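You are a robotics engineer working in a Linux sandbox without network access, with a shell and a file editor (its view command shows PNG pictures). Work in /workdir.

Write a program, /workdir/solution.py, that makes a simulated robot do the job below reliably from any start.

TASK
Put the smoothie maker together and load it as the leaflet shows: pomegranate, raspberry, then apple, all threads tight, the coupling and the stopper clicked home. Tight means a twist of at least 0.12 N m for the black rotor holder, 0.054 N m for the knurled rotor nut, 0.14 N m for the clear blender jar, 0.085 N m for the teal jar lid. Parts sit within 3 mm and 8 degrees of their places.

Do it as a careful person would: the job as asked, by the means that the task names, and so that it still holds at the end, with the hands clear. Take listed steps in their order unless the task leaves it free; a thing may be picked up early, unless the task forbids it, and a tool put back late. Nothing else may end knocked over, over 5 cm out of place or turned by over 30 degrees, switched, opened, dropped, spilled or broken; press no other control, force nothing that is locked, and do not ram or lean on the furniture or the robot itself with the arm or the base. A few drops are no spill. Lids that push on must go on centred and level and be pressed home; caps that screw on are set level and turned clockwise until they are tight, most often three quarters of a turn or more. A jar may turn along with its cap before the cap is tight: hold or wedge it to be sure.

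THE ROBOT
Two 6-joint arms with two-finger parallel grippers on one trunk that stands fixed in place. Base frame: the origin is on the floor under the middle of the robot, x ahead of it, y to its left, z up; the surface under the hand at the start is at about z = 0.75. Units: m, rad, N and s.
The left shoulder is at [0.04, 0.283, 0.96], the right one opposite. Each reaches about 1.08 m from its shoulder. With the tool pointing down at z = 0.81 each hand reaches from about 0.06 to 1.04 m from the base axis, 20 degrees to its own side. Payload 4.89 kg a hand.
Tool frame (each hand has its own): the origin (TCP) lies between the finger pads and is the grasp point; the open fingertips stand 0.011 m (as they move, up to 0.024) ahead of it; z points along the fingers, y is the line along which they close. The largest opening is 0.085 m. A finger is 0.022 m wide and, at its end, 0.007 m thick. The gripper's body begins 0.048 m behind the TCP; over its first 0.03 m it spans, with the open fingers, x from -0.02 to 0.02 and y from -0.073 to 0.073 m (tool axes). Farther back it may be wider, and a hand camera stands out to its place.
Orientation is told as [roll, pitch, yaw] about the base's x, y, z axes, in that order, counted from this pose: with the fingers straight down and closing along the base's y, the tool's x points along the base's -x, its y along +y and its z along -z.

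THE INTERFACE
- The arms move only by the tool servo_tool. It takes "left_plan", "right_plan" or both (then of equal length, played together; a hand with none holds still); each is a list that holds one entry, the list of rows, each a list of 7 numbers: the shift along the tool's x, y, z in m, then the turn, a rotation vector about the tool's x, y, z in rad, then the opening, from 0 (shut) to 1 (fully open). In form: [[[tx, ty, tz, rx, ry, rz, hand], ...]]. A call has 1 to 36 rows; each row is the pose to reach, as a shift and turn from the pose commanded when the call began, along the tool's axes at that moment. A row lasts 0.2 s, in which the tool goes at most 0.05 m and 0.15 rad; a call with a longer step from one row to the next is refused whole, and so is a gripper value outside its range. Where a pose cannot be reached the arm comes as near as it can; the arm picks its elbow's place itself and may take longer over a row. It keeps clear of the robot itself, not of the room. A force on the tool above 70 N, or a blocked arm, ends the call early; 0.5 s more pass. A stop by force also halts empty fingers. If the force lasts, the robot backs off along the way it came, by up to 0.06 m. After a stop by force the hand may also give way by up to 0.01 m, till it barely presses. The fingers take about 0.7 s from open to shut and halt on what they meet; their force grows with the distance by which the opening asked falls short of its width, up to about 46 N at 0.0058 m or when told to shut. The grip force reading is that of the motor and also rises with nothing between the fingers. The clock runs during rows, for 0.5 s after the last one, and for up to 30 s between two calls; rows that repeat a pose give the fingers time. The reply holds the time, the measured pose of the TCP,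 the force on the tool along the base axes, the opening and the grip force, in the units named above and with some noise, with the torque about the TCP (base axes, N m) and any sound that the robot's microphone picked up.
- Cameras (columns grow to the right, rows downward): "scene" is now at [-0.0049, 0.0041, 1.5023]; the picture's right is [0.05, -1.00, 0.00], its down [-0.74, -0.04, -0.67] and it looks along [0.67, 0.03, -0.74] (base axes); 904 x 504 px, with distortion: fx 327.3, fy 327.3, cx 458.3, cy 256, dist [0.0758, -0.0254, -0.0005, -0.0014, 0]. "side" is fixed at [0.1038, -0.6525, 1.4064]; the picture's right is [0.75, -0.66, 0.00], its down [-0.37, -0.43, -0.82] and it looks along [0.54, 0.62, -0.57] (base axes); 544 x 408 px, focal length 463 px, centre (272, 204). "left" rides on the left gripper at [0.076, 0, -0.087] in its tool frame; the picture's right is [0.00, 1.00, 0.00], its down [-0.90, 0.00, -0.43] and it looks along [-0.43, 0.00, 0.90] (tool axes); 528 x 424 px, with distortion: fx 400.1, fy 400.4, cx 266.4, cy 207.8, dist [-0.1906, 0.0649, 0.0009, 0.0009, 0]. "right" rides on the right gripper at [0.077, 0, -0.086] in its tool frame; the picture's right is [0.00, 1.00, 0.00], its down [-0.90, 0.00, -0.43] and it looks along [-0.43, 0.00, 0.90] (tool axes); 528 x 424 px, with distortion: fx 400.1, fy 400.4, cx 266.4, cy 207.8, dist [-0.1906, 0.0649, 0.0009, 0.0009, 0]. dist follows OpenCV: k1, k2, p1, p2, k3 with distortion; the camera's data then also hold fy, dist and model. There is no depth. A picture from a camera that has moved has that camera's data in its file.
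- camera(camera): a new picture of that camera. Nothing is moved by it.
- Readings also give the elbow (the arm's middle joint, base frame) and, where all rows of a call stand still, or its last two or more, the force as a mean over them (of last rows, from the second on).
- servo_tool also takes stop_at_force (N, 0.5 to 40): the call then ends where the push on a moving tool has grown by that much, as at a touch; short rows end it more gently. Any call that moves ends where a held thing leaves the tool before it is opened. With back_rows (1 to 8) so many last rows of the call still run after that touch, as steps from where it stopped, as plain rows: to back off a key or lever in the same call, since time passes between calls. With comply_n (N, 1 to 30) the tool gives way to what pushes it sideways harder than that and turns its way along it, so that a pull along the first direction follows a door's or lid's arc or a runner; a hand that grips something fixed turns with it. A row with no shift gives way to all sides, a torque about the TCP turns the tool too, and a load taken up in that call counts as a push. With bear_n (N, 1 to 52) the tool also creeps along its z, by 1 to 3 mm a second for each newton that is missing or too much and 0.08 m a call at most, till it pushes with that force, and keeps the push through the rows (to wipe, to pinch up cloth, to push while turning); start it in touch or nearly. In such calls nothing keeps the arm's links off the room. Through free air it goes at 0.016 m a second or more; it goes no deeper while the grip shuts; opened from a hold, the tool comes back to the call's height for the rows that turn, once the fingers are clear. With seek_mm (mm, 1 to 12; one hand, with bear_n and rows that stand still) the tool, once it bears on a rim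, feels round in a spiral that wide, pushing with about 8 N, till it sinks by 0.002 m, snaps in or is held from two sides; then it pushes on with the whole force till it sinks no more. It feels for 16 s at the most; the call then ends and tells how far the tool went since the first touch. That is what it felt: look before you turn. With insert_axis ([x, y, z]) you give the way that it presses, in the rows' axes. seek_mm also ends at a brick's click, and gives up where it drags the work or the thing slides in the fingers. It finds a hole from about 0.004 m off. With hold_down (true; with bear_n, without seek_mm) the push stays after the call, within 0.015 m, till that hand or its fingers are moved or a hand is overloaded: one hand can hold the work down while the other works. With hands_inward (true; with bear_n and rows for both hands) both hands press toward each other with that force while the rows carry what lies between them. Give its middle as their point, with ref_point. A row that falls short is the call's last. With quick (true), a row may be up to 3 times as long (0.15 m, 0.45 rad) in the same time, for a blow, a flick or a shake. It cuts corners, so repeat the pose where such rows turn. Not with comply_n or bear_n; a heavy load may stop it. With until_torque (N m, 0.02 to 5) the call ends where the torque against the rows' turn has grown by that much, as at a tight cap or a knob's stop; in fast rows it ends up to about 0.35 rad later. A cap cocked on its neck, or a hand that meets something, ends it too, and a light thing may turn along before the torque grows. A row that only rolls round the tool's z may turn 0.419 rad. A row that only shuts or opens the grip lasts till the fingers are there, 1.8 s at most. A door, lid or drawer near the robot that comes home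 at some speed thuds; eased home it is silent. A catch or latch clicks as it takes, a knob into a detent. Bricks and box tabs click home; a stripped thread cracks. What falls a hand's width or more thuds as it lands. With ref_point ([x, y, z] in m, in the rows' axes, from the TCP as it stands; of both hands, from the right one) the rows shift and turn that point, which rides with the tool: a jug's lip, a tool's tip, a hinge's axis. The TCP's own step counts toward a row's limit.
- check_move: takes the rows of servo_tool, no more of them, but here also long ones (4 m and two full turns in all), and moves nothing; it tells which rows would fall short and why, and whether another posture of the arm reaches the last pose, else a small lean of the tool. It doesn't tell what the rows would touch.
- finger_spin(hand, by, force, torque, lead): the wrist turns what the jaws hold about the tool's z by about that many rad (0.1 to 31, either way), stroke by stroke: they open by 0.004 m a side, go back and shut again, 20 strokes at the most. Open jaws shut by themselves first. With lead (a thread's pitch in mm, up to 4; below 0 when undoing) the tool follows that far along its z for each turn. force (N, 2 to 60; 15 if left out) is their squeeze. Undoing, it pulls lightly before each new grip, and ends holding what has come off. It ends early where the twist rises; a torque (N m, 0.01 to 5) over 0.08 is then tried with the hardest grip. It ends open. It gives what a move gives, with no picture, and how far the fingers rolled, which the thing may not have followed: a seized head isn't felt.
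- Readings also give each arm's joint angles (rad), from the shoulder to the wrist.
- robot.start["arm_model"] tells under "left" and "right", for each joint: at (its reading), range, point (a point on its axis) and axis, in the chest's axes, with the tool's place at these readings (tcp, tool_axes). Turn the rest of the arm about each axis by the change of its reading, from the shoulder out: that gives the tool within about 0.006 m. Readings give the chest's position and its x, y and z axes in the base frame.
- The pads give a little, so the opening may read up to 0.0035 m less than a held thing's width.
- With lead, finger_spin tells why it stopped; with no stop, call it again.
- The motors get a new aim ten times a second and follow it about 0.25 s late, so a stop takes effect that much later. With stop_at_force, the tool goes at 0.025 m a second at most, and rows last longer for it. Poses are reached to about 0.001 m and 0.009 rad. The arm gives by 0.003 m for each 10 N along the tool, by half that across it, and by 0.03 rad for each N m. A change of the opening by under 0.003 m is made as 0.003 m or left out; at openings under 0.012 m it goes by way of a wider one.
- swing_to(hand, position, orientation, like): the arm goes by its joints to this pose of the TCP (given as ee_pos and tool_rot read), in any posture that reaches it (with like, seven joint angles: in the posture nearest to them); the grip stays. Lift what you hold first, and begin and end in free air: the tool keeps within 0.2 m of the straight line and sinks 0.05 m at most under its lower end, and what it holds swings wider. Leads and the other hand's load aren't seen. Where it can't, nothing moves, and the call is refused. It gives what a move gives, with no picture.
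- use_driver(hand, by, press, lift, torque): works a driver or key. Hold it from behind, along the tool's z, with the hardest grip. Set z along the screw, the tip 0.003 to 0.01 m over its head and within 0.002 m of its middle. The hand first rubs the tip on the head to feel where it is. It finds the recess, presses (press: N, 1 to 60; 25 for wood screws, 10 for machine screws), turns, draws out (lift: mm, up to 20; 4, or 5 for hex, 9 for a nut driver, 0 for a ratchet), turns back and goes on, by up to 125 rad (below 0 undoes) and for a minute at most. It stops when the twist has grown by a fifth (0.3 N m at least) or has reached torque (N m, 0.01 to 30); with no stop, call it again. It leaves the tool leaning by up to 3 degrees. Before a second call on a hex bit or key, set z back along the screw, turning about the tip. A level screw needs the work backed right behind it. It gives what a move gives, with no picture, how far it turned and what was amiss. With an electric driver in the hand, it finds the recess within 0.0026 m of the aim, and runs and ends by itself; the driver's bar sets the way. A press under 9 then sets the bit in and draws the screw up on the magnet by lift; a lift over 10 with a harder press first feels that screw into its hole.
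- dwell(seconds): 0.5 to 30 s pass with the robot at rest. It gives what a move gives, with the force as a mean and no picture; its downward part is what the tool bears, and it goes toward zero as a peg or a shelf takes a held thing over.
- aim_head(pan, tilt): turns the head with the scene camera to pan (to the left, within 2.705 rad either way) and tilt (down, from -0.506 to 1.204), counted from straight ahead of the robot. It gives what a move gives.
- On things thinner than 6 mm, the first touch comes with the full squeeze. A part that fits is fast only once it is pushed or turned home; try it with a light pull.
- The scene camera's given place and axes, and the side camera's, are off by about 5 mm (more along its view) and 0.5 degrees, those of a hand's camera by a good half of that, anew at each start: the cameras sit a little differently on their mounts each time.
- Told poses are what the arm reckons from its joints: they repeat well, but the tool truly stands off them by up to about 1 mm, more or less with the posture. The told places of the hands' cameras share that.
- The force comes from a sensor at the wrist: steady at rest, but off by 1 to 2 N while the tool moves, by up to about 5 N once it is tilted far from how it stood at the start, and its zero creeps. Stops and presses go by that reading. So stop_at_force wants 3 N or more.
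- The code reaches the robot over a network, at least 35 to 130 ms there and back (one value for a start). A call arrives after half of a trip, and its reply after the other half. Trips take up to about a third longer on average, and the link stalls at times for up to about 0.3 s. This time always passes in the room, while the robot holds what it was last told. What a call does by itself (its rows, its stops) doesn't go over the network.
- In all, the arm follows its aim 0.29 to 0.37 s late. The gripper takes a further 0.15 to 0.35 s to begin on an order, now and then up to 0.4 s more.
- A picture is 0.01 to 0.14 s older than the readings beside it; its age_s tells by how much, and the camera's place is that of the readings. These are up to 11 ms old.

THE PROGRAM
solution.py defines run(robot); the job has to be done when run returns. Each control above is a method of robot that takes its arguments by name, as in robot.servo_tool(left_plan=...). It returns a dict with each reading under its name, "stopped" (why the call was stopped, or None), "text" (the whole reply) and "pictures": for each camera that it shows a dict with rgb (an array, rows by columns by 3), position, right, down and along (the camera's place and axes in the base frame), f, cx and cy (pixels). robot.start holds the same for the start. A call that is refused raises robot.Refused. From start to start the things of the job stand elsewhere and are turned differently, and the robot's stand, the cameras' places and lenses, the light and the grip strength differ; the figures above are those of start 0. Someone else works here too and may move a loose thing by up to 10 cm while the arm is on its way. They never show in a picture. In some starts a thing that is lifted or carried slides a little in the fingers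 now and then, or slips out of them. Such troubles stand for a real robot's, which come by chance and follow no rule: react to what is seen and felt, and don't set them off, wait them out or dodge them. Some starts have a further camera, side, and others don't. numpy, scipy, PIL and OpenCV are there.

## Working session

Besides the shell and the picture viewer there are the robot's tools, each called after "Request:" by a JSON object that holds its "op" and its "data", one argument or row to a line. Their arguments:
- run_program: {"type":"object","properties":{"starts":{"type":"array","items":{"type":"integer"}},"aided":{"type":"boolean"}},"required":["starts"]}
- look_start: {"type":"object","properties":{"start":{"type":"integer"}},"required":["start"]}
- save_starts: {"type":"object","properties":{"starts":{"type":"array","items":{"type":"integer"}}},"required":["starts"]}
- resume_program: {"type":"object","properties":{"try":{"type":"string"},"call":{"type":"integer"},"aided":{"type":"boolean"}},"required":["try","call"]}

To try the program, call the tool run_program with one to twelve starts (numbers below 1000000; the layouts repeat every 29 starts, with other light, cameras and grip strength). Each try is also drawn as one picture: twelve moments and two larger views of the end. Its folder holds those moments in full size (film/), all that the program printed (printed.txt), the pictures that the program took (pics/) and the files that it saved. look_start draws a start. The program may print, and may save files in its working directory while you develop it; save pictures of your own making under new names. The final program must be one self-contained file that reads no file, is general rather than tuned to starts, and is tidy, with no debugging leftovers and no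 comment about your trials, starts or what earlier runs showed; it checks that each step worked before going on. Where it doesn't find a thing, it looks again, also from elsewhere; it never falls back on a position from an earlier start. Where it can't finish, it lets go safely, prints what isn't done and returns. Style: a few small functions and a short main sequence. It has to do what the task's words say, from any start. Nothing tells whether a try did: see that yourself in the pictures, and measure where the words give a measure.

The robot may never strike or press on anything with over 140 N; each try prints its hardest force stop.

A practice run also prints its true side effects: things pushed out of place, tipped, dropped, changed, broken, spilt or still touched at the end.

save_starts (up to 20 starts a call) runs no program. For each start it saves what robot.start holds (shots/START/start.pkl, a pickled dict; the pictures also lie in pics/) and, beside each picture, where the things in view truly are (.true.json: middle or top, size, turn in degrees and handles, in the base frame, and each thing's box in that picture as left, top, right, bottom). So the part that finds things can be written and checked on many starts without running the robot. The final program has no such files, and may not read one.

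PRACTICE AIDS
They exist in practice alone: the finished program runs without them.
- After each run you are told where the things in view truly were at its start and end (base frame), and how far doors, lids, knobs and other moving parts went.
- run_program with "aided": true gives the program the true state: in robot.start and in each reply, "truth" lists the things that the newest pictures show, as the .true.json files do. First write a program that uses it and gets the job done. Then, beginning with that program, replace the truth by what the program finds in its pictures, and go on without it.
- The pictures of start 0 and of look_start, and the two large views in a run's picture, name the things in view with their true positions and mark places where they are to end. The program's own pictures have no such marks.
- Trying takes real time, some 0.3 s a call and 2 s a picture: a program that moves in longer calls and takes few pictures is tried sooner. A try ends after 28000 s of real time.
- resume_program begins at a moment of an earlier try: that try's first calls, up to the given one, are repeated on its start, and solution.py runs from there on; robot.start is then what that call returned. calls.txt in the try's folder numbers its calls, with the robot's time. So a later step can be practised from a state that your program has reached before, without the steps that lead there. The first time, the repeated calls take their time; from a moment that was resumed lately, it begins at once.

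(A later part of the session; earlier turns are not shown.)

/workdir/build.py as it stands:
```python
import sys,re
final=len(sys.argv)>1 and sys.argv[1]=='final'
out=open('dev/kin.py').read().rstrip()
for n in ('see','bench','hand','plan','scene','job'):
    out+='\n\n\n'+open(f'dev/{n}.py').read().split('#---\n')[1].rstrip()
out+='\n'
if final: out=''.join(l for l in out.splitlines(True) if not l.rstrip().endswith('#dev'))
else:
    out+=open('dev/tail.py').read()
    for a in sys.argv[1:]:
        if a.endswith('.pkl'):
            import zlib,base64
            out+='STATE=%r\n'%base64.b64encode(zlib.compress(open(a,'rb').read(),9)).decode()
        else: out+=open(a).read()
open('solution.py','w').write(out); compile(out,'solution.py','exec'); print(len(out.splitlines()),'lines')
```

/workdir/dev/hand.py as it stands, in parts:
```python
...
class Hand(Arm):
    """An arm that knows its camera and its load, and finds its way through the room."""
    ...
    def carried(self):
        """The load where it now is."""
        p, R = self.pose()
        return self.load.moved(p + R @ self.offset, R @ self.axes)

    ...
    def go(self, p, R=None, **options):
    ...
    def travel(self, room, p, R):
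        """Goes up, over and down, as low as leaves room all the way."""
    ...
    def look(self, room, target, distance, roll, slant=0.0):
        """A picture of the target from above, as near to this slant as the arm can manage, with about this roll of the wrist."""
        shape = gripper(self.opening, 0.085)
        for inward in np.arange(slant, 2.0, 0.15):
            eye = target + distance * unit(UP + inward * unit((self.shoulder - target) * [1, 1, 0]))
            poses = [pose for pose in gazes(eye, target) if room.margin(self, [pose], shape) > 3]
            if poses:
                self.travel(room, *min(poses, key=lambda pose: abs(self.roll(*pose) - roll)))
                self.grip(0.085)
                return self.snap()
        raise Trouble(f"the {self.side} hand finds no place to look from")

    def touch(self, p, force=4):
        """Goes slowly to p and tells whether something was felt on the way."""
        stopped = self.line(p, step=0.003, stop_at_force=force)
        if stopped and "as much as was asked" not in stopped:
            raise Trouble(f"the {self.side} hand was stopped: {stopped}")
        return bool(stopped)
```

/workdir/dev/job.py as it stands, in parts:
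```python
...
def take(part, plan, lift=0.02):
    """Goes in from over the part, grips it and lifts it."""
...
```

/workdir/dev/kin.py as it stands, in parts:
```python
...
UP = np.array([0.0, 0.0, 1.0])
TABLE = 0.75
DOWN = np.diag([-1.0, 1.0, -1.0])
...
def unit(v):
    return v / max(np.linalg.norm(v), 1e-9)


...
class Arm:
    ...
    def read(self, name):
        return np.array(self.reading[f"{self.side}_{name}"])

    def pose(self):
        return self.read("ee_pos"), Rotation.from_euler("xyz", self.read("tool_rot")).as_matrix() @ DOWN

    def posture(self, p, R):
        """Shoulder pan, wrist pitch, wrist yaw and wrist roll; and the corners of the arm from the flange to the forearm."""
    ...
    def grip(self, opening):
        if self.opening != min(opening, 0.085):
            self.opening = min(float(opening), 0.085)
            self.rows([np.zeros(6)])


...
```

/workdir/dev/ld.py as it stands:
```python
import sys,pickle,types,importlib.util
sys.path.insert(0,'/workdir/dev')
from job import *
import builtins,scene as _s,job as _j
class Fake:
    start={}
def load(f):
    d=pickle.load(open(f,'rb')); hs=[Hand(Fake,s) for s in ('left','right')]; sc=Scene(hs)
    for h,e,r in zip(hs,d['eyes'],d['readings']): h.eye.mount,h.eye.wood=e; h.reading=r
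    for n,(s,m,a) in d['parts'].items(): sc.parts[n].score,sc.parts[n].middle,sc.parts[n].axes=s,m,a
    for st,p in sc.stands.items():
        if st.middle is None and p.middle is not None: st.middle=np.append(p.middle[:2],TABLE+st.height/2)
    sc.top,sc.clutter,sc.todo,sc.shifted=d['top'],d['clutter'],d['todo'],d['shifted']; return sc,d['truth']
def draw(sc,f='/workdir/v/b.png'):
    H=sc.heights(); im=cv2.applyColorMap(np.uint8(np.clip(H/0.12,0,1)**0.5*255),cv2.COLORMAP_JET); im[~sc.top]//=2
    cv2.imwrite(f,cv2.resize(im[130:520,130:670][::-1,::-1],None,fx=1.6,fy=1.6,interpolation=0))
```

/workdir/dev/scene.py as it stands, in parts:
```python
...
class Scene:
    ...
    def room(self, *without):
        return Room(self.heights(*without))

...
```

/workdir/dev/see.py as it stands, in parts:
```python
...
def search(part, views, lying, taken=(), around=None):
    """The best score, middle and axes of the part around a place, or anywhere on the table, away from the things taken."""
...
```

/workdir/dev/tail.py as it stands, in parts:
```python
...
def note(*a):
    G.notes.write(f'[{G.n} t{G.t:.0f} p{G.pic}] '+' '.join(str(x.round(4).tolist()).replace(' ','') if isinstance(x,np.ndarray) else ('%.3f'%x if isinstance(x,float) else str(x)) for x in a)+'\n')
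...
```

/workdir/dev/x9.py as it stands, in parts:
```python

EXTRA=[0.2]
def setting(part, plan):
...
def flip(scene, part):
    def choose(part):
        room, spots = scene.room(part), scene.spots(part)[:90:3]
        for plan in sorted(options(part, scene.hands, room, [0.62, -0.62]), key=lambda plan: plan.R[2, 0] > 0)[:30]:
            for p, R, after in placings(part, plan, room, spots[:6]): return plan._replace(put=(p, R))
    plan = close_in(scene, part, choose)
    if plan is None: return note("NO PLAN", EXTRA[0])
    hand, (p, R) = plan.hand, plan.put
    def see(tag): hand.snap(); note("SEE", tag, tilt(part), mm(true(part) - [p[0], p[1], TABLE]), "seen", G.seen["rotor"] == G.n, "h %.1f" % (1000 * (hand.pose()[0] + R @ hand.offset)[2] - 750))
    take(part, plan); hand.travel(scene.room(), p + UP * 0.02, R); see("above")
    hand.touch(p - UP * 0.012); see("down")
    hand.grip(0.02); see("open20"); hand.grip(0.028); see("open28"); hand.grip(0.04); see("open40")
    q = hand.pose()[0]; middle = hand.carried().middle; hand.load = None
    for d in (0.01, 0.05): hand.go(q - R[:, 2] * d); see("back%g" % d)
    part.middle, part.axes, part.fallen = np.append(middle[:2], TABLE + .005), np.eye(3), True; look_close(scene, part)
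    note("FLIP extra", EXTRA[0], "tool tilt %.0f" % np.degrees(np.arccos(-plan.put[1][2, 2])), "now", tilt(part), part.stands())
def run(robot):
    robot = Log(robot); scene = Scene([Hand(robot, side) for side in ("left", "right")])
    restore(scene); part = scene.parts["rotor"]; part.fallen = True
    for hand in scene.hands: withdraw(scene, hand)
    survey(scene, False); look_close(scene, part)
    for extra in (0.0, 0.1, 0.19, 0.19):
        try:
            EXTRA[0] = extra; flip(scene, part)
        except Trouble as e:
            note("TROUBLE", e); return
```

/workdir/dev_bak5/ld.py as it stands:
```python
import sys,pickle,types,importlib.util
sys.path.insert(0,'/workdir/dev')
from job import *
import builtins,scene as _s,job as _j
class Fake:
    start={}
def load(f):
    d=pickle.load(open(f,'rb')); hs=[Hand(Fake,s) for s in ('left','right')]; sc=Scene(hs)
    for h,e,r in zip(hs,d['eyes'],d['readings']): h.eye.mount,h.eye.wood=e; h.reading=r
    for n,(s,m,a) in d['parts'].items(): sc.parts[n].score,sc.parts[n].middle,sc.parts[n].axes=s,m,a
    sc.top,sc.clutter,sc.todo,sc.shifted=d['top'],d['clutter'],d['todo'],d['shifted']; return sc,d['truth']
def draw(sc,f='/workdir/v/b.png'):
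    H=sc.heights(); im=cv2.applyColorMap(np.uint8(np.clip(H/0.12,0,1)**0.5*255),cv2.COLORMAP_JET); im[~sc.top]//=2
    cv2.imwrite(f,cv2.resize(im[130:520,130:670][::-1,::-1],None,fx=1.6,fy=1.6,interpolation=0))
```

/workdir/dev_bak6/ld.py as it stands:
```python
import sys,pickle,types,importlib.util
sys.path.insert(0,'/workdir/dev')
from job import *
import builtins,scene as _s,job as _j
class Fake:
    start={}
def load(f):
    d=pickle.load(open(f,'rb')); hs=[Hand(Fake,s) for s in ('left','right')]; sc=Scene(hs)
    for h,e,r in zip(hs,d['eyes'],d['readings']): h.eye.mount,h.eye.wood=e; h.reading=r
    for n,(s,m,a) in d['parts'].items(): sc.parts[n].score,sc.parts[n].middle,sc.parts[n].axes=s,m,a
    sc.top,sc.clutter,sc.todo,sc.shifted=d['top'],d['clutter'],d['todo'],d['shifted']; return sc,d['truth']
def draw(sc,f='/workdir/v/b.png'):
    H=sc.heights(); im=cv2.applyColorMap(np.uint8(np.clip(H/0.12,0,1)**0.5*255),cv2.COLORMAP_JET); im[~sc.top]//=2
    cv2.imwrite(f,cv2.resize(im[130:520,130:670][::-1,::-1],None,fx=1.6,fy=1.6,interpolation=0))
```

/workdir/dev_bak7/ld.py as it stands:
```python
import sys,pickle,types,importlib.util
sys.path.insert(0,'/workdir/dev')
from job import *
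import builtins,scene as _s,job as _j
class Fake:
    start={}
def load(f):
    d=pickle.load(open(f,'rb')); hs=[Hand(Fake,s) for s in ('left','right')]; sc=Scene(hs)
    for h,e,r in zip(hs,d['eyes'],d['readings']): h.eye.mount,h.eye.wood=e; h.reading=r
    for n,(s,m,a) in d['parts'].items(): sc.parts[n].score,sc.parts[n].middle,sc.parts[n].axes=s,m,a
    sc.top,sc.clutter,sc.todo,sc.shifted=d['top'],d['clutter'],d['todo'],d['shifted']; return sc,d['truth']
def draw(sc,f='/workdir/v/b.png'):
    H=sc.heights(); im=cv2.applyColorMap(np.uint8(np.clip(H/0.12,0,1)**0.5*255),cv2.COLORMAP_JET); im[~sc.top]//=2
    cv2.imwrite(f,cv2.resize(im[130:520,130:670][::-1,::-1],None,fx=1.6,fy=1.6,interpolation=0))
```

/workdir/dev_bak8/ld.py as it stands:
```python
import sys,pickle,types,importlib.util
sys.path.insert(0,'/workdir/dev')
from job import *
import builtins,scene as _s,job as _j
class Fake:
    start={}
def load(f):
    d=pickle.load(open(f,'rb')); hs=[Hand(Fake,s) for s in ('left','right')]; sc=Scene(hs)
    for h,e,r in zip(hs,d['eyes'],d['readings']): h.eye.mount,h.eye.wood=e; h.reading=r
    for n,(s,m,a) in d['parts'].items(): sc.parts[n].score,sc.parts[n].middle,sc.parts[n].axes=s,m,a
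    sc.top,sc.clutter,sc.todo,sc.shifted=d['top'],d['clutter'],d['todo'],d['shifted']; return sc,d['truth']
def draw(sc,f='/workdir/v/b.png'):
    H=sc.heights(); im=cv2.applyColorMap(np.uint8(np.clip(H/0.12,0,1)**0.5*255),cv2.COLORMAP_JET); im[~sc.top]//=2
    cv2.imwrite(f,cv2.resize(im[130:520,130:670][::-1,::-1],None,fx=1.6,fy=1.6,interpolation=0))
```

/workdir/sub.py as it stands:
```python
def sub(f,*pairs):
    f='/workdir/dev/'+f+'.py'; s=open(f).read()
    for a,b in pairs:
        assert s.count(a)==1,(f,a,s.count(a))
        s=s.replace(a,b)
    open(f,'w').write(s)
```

View /workdir/v/a.png

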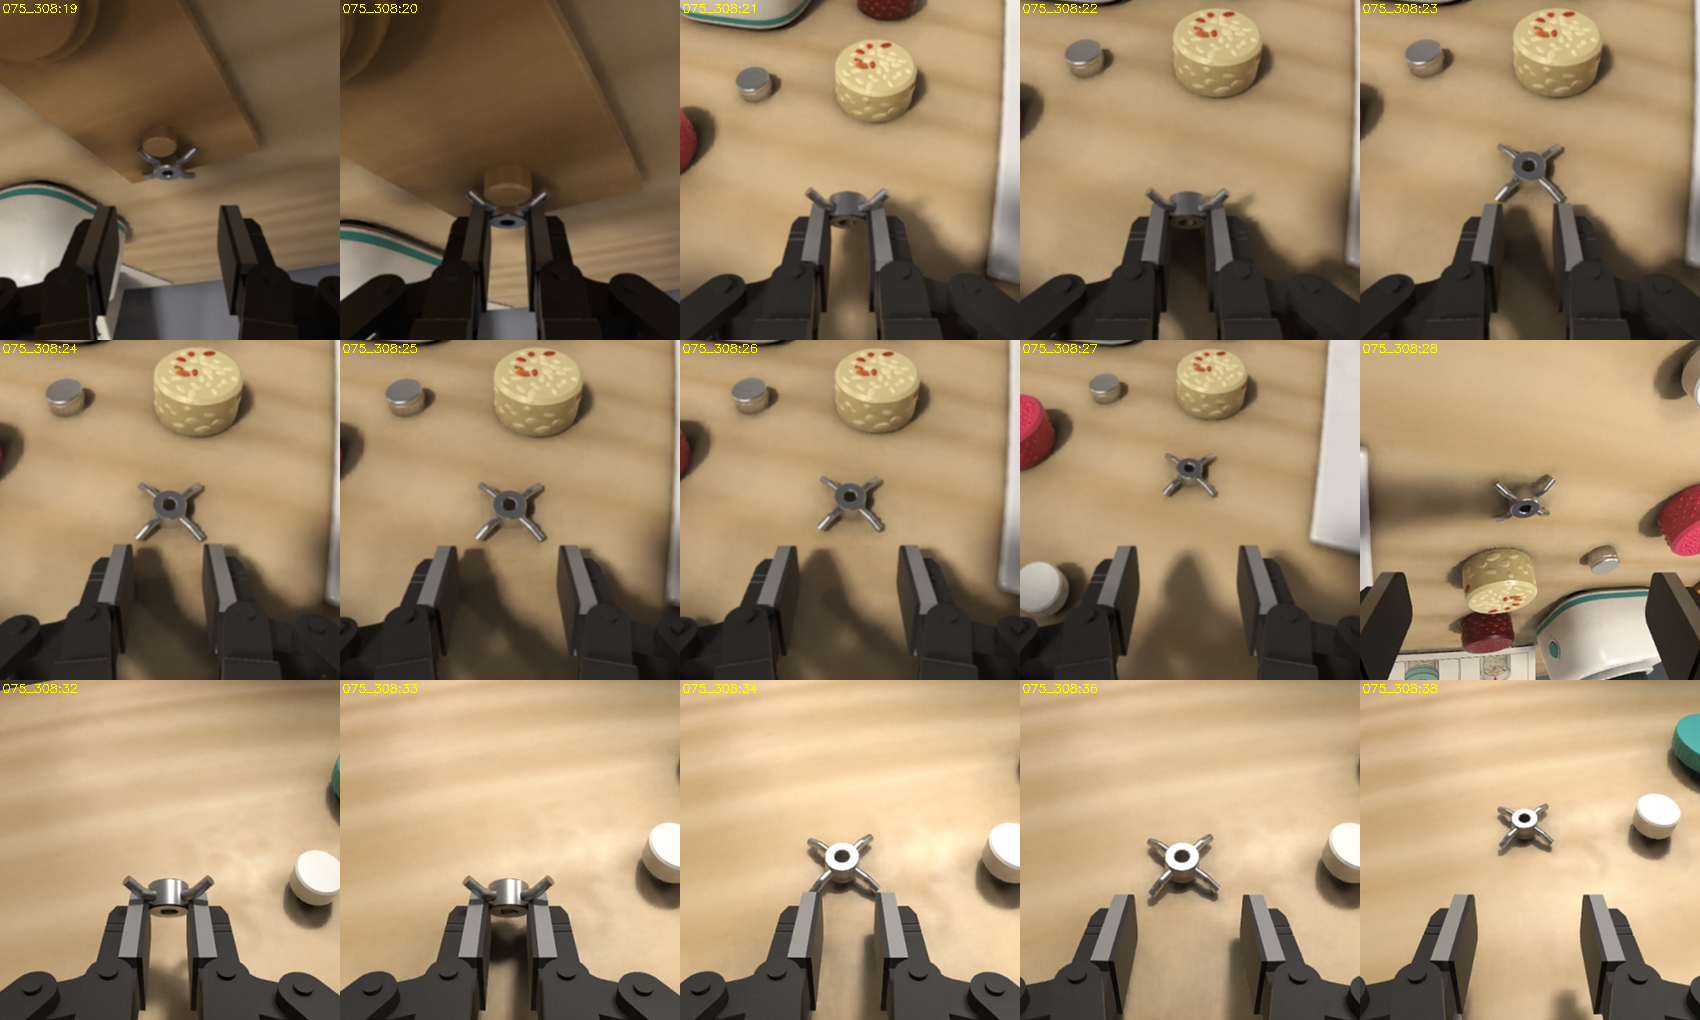

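```bash
cd /workdir && cat > /tmp/e.py <<'E'
import sys; sys.path.insert(0,'/workdir')
from sub import sub
sub('hand',('for inward in np.arange(slant, 2.0, 0.15):','for inward in sorted(np.arange(-7, 14) * 0.15, key=lambda inward: abs(abs(inward) - slant) + 0.2 * (inward < 0)):'))
s=open('/workdir/dev/x9.py').read()
a=s.index('    take(part, plan); hand.travel'); b=s.index('    part.middle, part.axes, part.fallen = np.append(middle')
s=s[:a]+'''    take(part, plan); hand.travel(scene.room(), p + UP * 0.02, R)
    hand.touch(p - UP * 0.012); see("down")
    q = hand.pose()[0]; middle = hand.carried().middle; hand.load = None
    if MODE[0] == "static":
        hand.grip(0.04); hand.go(q - R[:, 2] * .05)
    else:
        back = -unit(R[:, 2] * [1, 1, 0]) * MODE[0]
        rows = [[*R.T @ (back * k + UP * 0.001), 0, 0, 0, 0.47 * (k > 1)] for k in range(1, 6)]
        hand.reading = hand.robot.servo_tool(**{hand.side + "_plan": [[[float(x) for x in r] for r in rows]]}); hand.opening = 0.04
        hand.go(hand.pose()[0] - R[:, 2] * .05); middle = middle + back * 2
    see("after")
'''+s[b:]
s=s.replace('EXTRA=[0.2]','EXTRA=[0.2]; MODE=["static"]').replace('note("FLIP extra",','note("FLIP", MODE[0], "extra",')
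s=s.replace('for extra in (0.0, 0.1, 0.19, 0.19):','for extra, MODE[0] in ((0.19, "static"), (0.24, "static"), (0.1, 0.01), (0.1, 0.02), (0.1, 0.01), (0.1, 0.02), (0.2, "static"), (0.2, 0.01)):')
open('/workdir/dev/x9.py','w').write(s)
E
python3 /tmp/e.py; python3 build.py runs/071_start308/scene543.pkl dev/x9.py
```

```text
1512 lines
```

Request:
{"op": "resume_program", "data": {
  "try": "070_start308",
  "call": 364,
  "aided": true
}}

```text
start 308: the program ran to its end; ended at 995 s after 152 calls; force stops 0; side effects: mb rotor is still touched; picture: runs/076_start308/film.png
truly, at the start (base frame, m): white motor base middle [0.765, 0.018, 0.788], turned 0.0 degrees; pink sealing ring middle [0.615, 0.159, 0.768], turned -90.0 degrees; steel rotor middle [0.706, 0.158, 0.771], turned -90.0 degrees; frozen pomegranate puck middle [0.771, -0.094, 0.763], turned -144.0 degrees; frozen raspberry puck middle [0.6, 0.003, 0.763], turned -80.0 degrees; frozen apple puck middle [0.675, -0.108, 0.763], turned 154.0 degrees; orange drive coupling middle [0.584, -0.117, 0.757], turned -135.0 degrees; black rotor holder middle [0.497, 0.11, 0.777], turned -13.0 degrees; knurled rotor nut middle [0.658, -0.035, 0.756], turned 46.0 degrees; clear blender jar middle [0.898, 0.134, 0.779], turned -92.0 degrees; teal jar lid middle [0.464, 0.009, 0.76], turned -89.0 degrees; white stopper middle [0.513, -0.065, 0.759], turned 47.0 degrees; small drying board middle [0.658, 0.159, 0.76], turned -90.0 degrees; long white plate middle [0.7, -0.23, 0.753], turned -90.0 degrees; red bottle cap middle [0.58, -0.395, 0.758], turned -90.0 degrees; pink bottle cap middle [0.645, -0.395, 0.758], turned -90.0 degrees
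truly, at the end (base frame, m): white motor base middle [0.765, 0.018, 0.788], turned 0.0 degrees; pink sealing ring middle [0.765, 0.018, 0.843], turned -21.0 degrees; steel rotor middle [0.52, -0.16, 0.79], turned -114.0 degrees; frozen pomegranate puck middle [0.771, -0.094, 0.763], turned -144.0 degrees; frozen raspberry puck middle [0.6, 0.003, 0.763], turned -80.0 degrees; frozen apple puck middle [0.675, -0.108, 0.763], turned 154.0 degrees; black rotor holder middle [0.765, 0.018, 0.844], turned -118.0 degrees; knurled rotor nut middle [0.658, -0.035, 0.756], turned 46.0 degrees; clear blender jar middle [0.52, -0.319, 0.811], turned 96.0 degrees; teal jar lid middle [0.464, 0.009, 0.76], turned -89.0 degrees; white stopper middle [0.513, -0.065, 0.759], turned 47.0 degrees; long white plate middle [0.704, -0.231, 0.753], turned -90.0 degrees; red bottle cap middle [0.58, -0.395, 0.758], turned -90.0 degrees; pink bottle cap middle [0.645, -0.395, 0.758], turned -90.0 degrees; pink bottle cap middle [0.58, -0.465, 0.758], turned -90.0 degrees; pomegranate shot bottle middle [0.72, -0.395, 0.79], turned -90.0 degrees
```

```bash
cd /workdir && grep -E "ROTOR|gripped|SEE|FLIP|PLAN|TROUBLE|>>" runs/076_start308/notes.txt | cut -c1-150 | head -60
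```

```text
[590 t783 p17] ROTOR [0.522, 0.602] slant 47 true 180 e[2.6,-0.4,-1.0]
[604 t818 p19] gripped rotor 0.0149 [0.7,0.4,2.8]
[611 t831 p21] SEE down 79 [-23.5,5.3,18.0] seen True h 16.0
[614 t834 p22] SEE after 79 [-23.5,5.3,18.0] seen False h 37.3
[619 t842 p23] ROTOR [0.341, 0.422] slant 51 true 79 e[-26.0,6.5,-13.0]
[619 t842 p23] FLIP static extra 0.190 tool tilt 65 now 79 False
[631 t870 p25] gripped rotor 0.0149 [0.3,-0.4,0.9]
[639 t884 p27] SEE down 76 [-21.2,11.6,24.0] seen True h 22.1
[642 t887 p28] SEE after 180 [-29.2,24.6,5.0] seen True h 40.9
[647 t896 p29] ROTOR [0.36, 0.445] slant 47 true 180 e[-2.8,-1.5,0.0]
[647 t896 p29] FLIP static extra 0.240 tool tilt 68 now 180 False
[659 t923 p31] gripped rotor 0.0149 [0.0,0.1,0.6]
[666 t936 p33] SEE down 83 [-22.5,3.0,18.0] seen True h 15.2
[669 t938 p34] SEE after 180 [-27.5,1.0,5.0] seen True h 41.0
[674 t946 p35] ROTOR [0.488, 0.547] slant 37 true 180 e[0.6,-0.8,0.0]
[674 t946 p35] FLIP 0.010 extra 0.100 tool tilt 60 now 180 False
[688 t980 p37] gripped rotor 0.0149 [0.5,0.2,0.5]
[695 t995 p38] >> ['the left forearm leant on something, up to 75 N', 'hardest press of base, trunk or arm so far: 73 N', 'stops so far: 1', 'stopped 
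[695 t995 p38] TROUBLE the left hand was stopped: stopped in row 8 (left hand): the arm was blocked (forearm on something outside); the commanded pose
```

```bash
cd /workdir && grep -E "^69[2-5] " runs/076_start308/log.txt | cut -c1-520; ls runs/076_start308/film; grep -l "leant" runs/*/log.txt runs/*/printed.txt | tr '\n' ' '
```

```text
692 servo_  t989.6 n30 g0 L [0.4992,-0.154,0.8423] [0.318,0.991,-3.046] F[1.0,-1.0,-0.2] T[0.01,0.03,0.04] w0.0149 
693 servo_  t990.7 n2 g0 L [0.4984,-0.1532,0.8427] [0.0,1.049,2.849] F[1.0,-0.8,0.5] T[0.03,0.1,0.0] w0.0149 
694 servo_  t992.1 n3 g0 L [0.4983,-0.1532,0.7924] [0.0,1.049,2.849] F[1.0,-0.3,0.4] T[-0.01,0.1,-0.02] w0.0149 
695 servo_ stop_at_force=4 t995.0 n11 g0 L [0.4993,-0.1537,0.7932] [0.009,1.056,2.857] F[1.5,-0.7,0.6] T[0.03,0.15,-0.05] w0.0149 ['the left forearm leant on something, up to 75 N', 'hardest press of base, trunk or arm so far: 73 N', 'stops so far: 1', 'stopped in row 8 (left hand): the arm was blocked (forearm on something outside); the commanded pose is now the measured one']
00_691s.png
01_730s.png
02_730s.png
03_779s.png
04_821s.png
05_821s.png
06_864s.png
07_864s.png
08_911s.png
09_962s.png
10_962s.png
11_995s.png
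runs/076_start308/log.txt 
```

View /workdir/runs/076_start308/film.png

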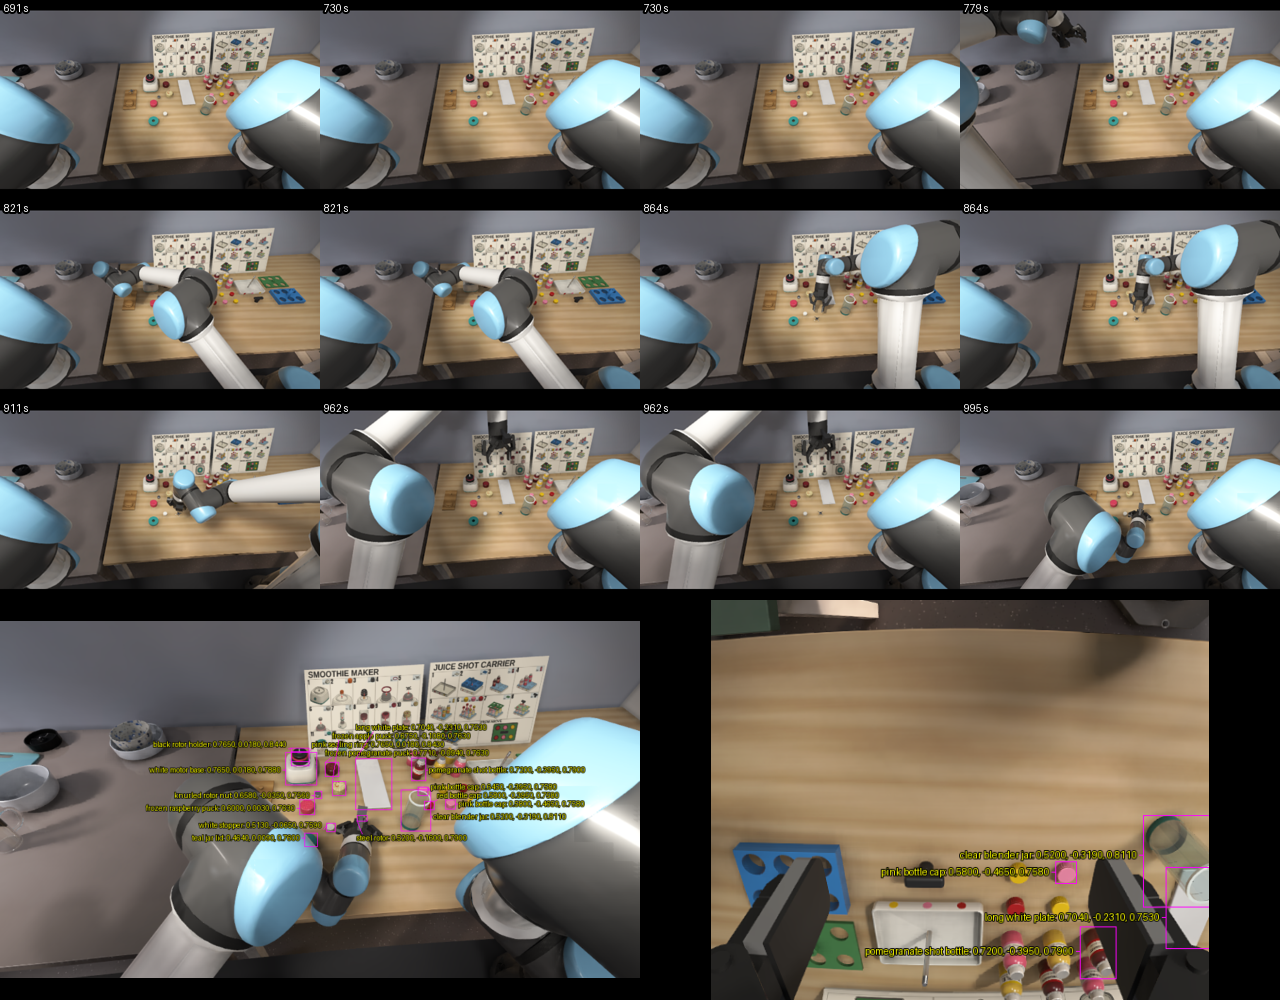

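```bash
cd /workdir && cat > dev/t33.py <<'E'
import sys,glob,re; sys.path.insert(0,'/workdir/dev')
import builtins; builtins.note=lambda *a:None
from ld import *
H={s[0].upper():Hand(Fake,s) for s in ('left','right')}
def corners(s,p,e): return H[s].posture(np.array(p),Rotation.from_euler('xyz',e).as_matrix()@DOWN)
a,c=corners('L',[0.4993,-0.1537,0.7932],[0.009,1.056,2.857]); print(a.round(2)); print(c.round(3))
out=[]
for f in glob.glob('/workdir/runs/0[5-7]*/log.txt'):
    best=None
    for l in open(f):
        m=re.search(r' ([LR]) (\[\S+\]) (\[\S+\]) F',l)
        if m:
            p,e=eval(m[2]),eval(m[3])
            if p[2]<.85 and abs(e[0])+abs(e[1])>.6:
                a,c=corners(m[1],p,e); z=c[2:,2].min()-TABLE
                if best is None or z<best[0]: best=(round(z,3),f.split('/')[-2],l.split()[0],a.round(2).tolist(),c[3].round(2).tolist())
    if best: out.append(best)
for o in sorted(out)[:16]: print(*o)
E
python3 dev/t33.py
```

```text
[-0.9   0.97  0.52 -2.81]
[[ 0.358 -0.111  0.877]
 [ 0.298 -0.092  0.912]
 [ 0.262 -0.048  0.83 ]
 [ 0.367  0.035  0.83 ]]
0.08 076_start308 695 [-0.9, 0.97, 0.52, -2.81] [0.37, 0.04, 0.83]
0.081 059_start28 472 [-0.62, 0.92, 0.28, -2.93] [0.37, 0.2, 0.83]
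0.085 061_start19 253 [0.39, 0.91, -0.34, 2.89] [0.4, -0.28, 0.84]
0.086 059_start4 277 [-0.56, 0.87, 0.45, -2.8] [0.43, 0.19, 0.84]
0.087 060_start3 249 [0.97, 0.87, -0.46, 2.79] [0.38, 0.05, 0.84]
0.089 059_start2 455 [0.68, 0.84, -0.53, 2.71] [0.4, -0.15, 0.84]
0.089 059_start7 281 [0.55, 0.86, -0.46, 2.78] [0.39, -0.22, 0.84]
0.095 059_start11 233 [-0.83, 0.79, 0.6, -2.64] [0.3, 0.16, 0.85]
0.101 060_start16 804 [-0.09, 0.68, -0.73, 2.45] [0.43, 0.39, 0.85]
0.101 073_start308 2175 [-0.86, 0.69, 0.72, -2.46] [0.41, 0.01, 0.85]
0.118 075_start308 608 [-0.89, 0.48, 0.85, -2.18] [0.42, -0.03, 0.87]
0.125 074_start308 717 [0.54, 0.66, -0.57, -0.61] [0.39, -0.22, 0.88]
0.128 060_start7 442 [0.49, 0.73, -0.34, -0.36] [0.49, -0.19, 0.88]
0.132 054_start14 127 [-0.57, 0.72, -0.33, 2.79] [0.54, 0.11, 0.88]
0.137 072_start308 743 [-0.09, 0.74, -0.28, 2.85] [0.5, 0.38, 0.89]
0.144 068_start3 216 [0.07, 0.57, -0.56, 2.45] [0.51, 0.45, 0.89]
```

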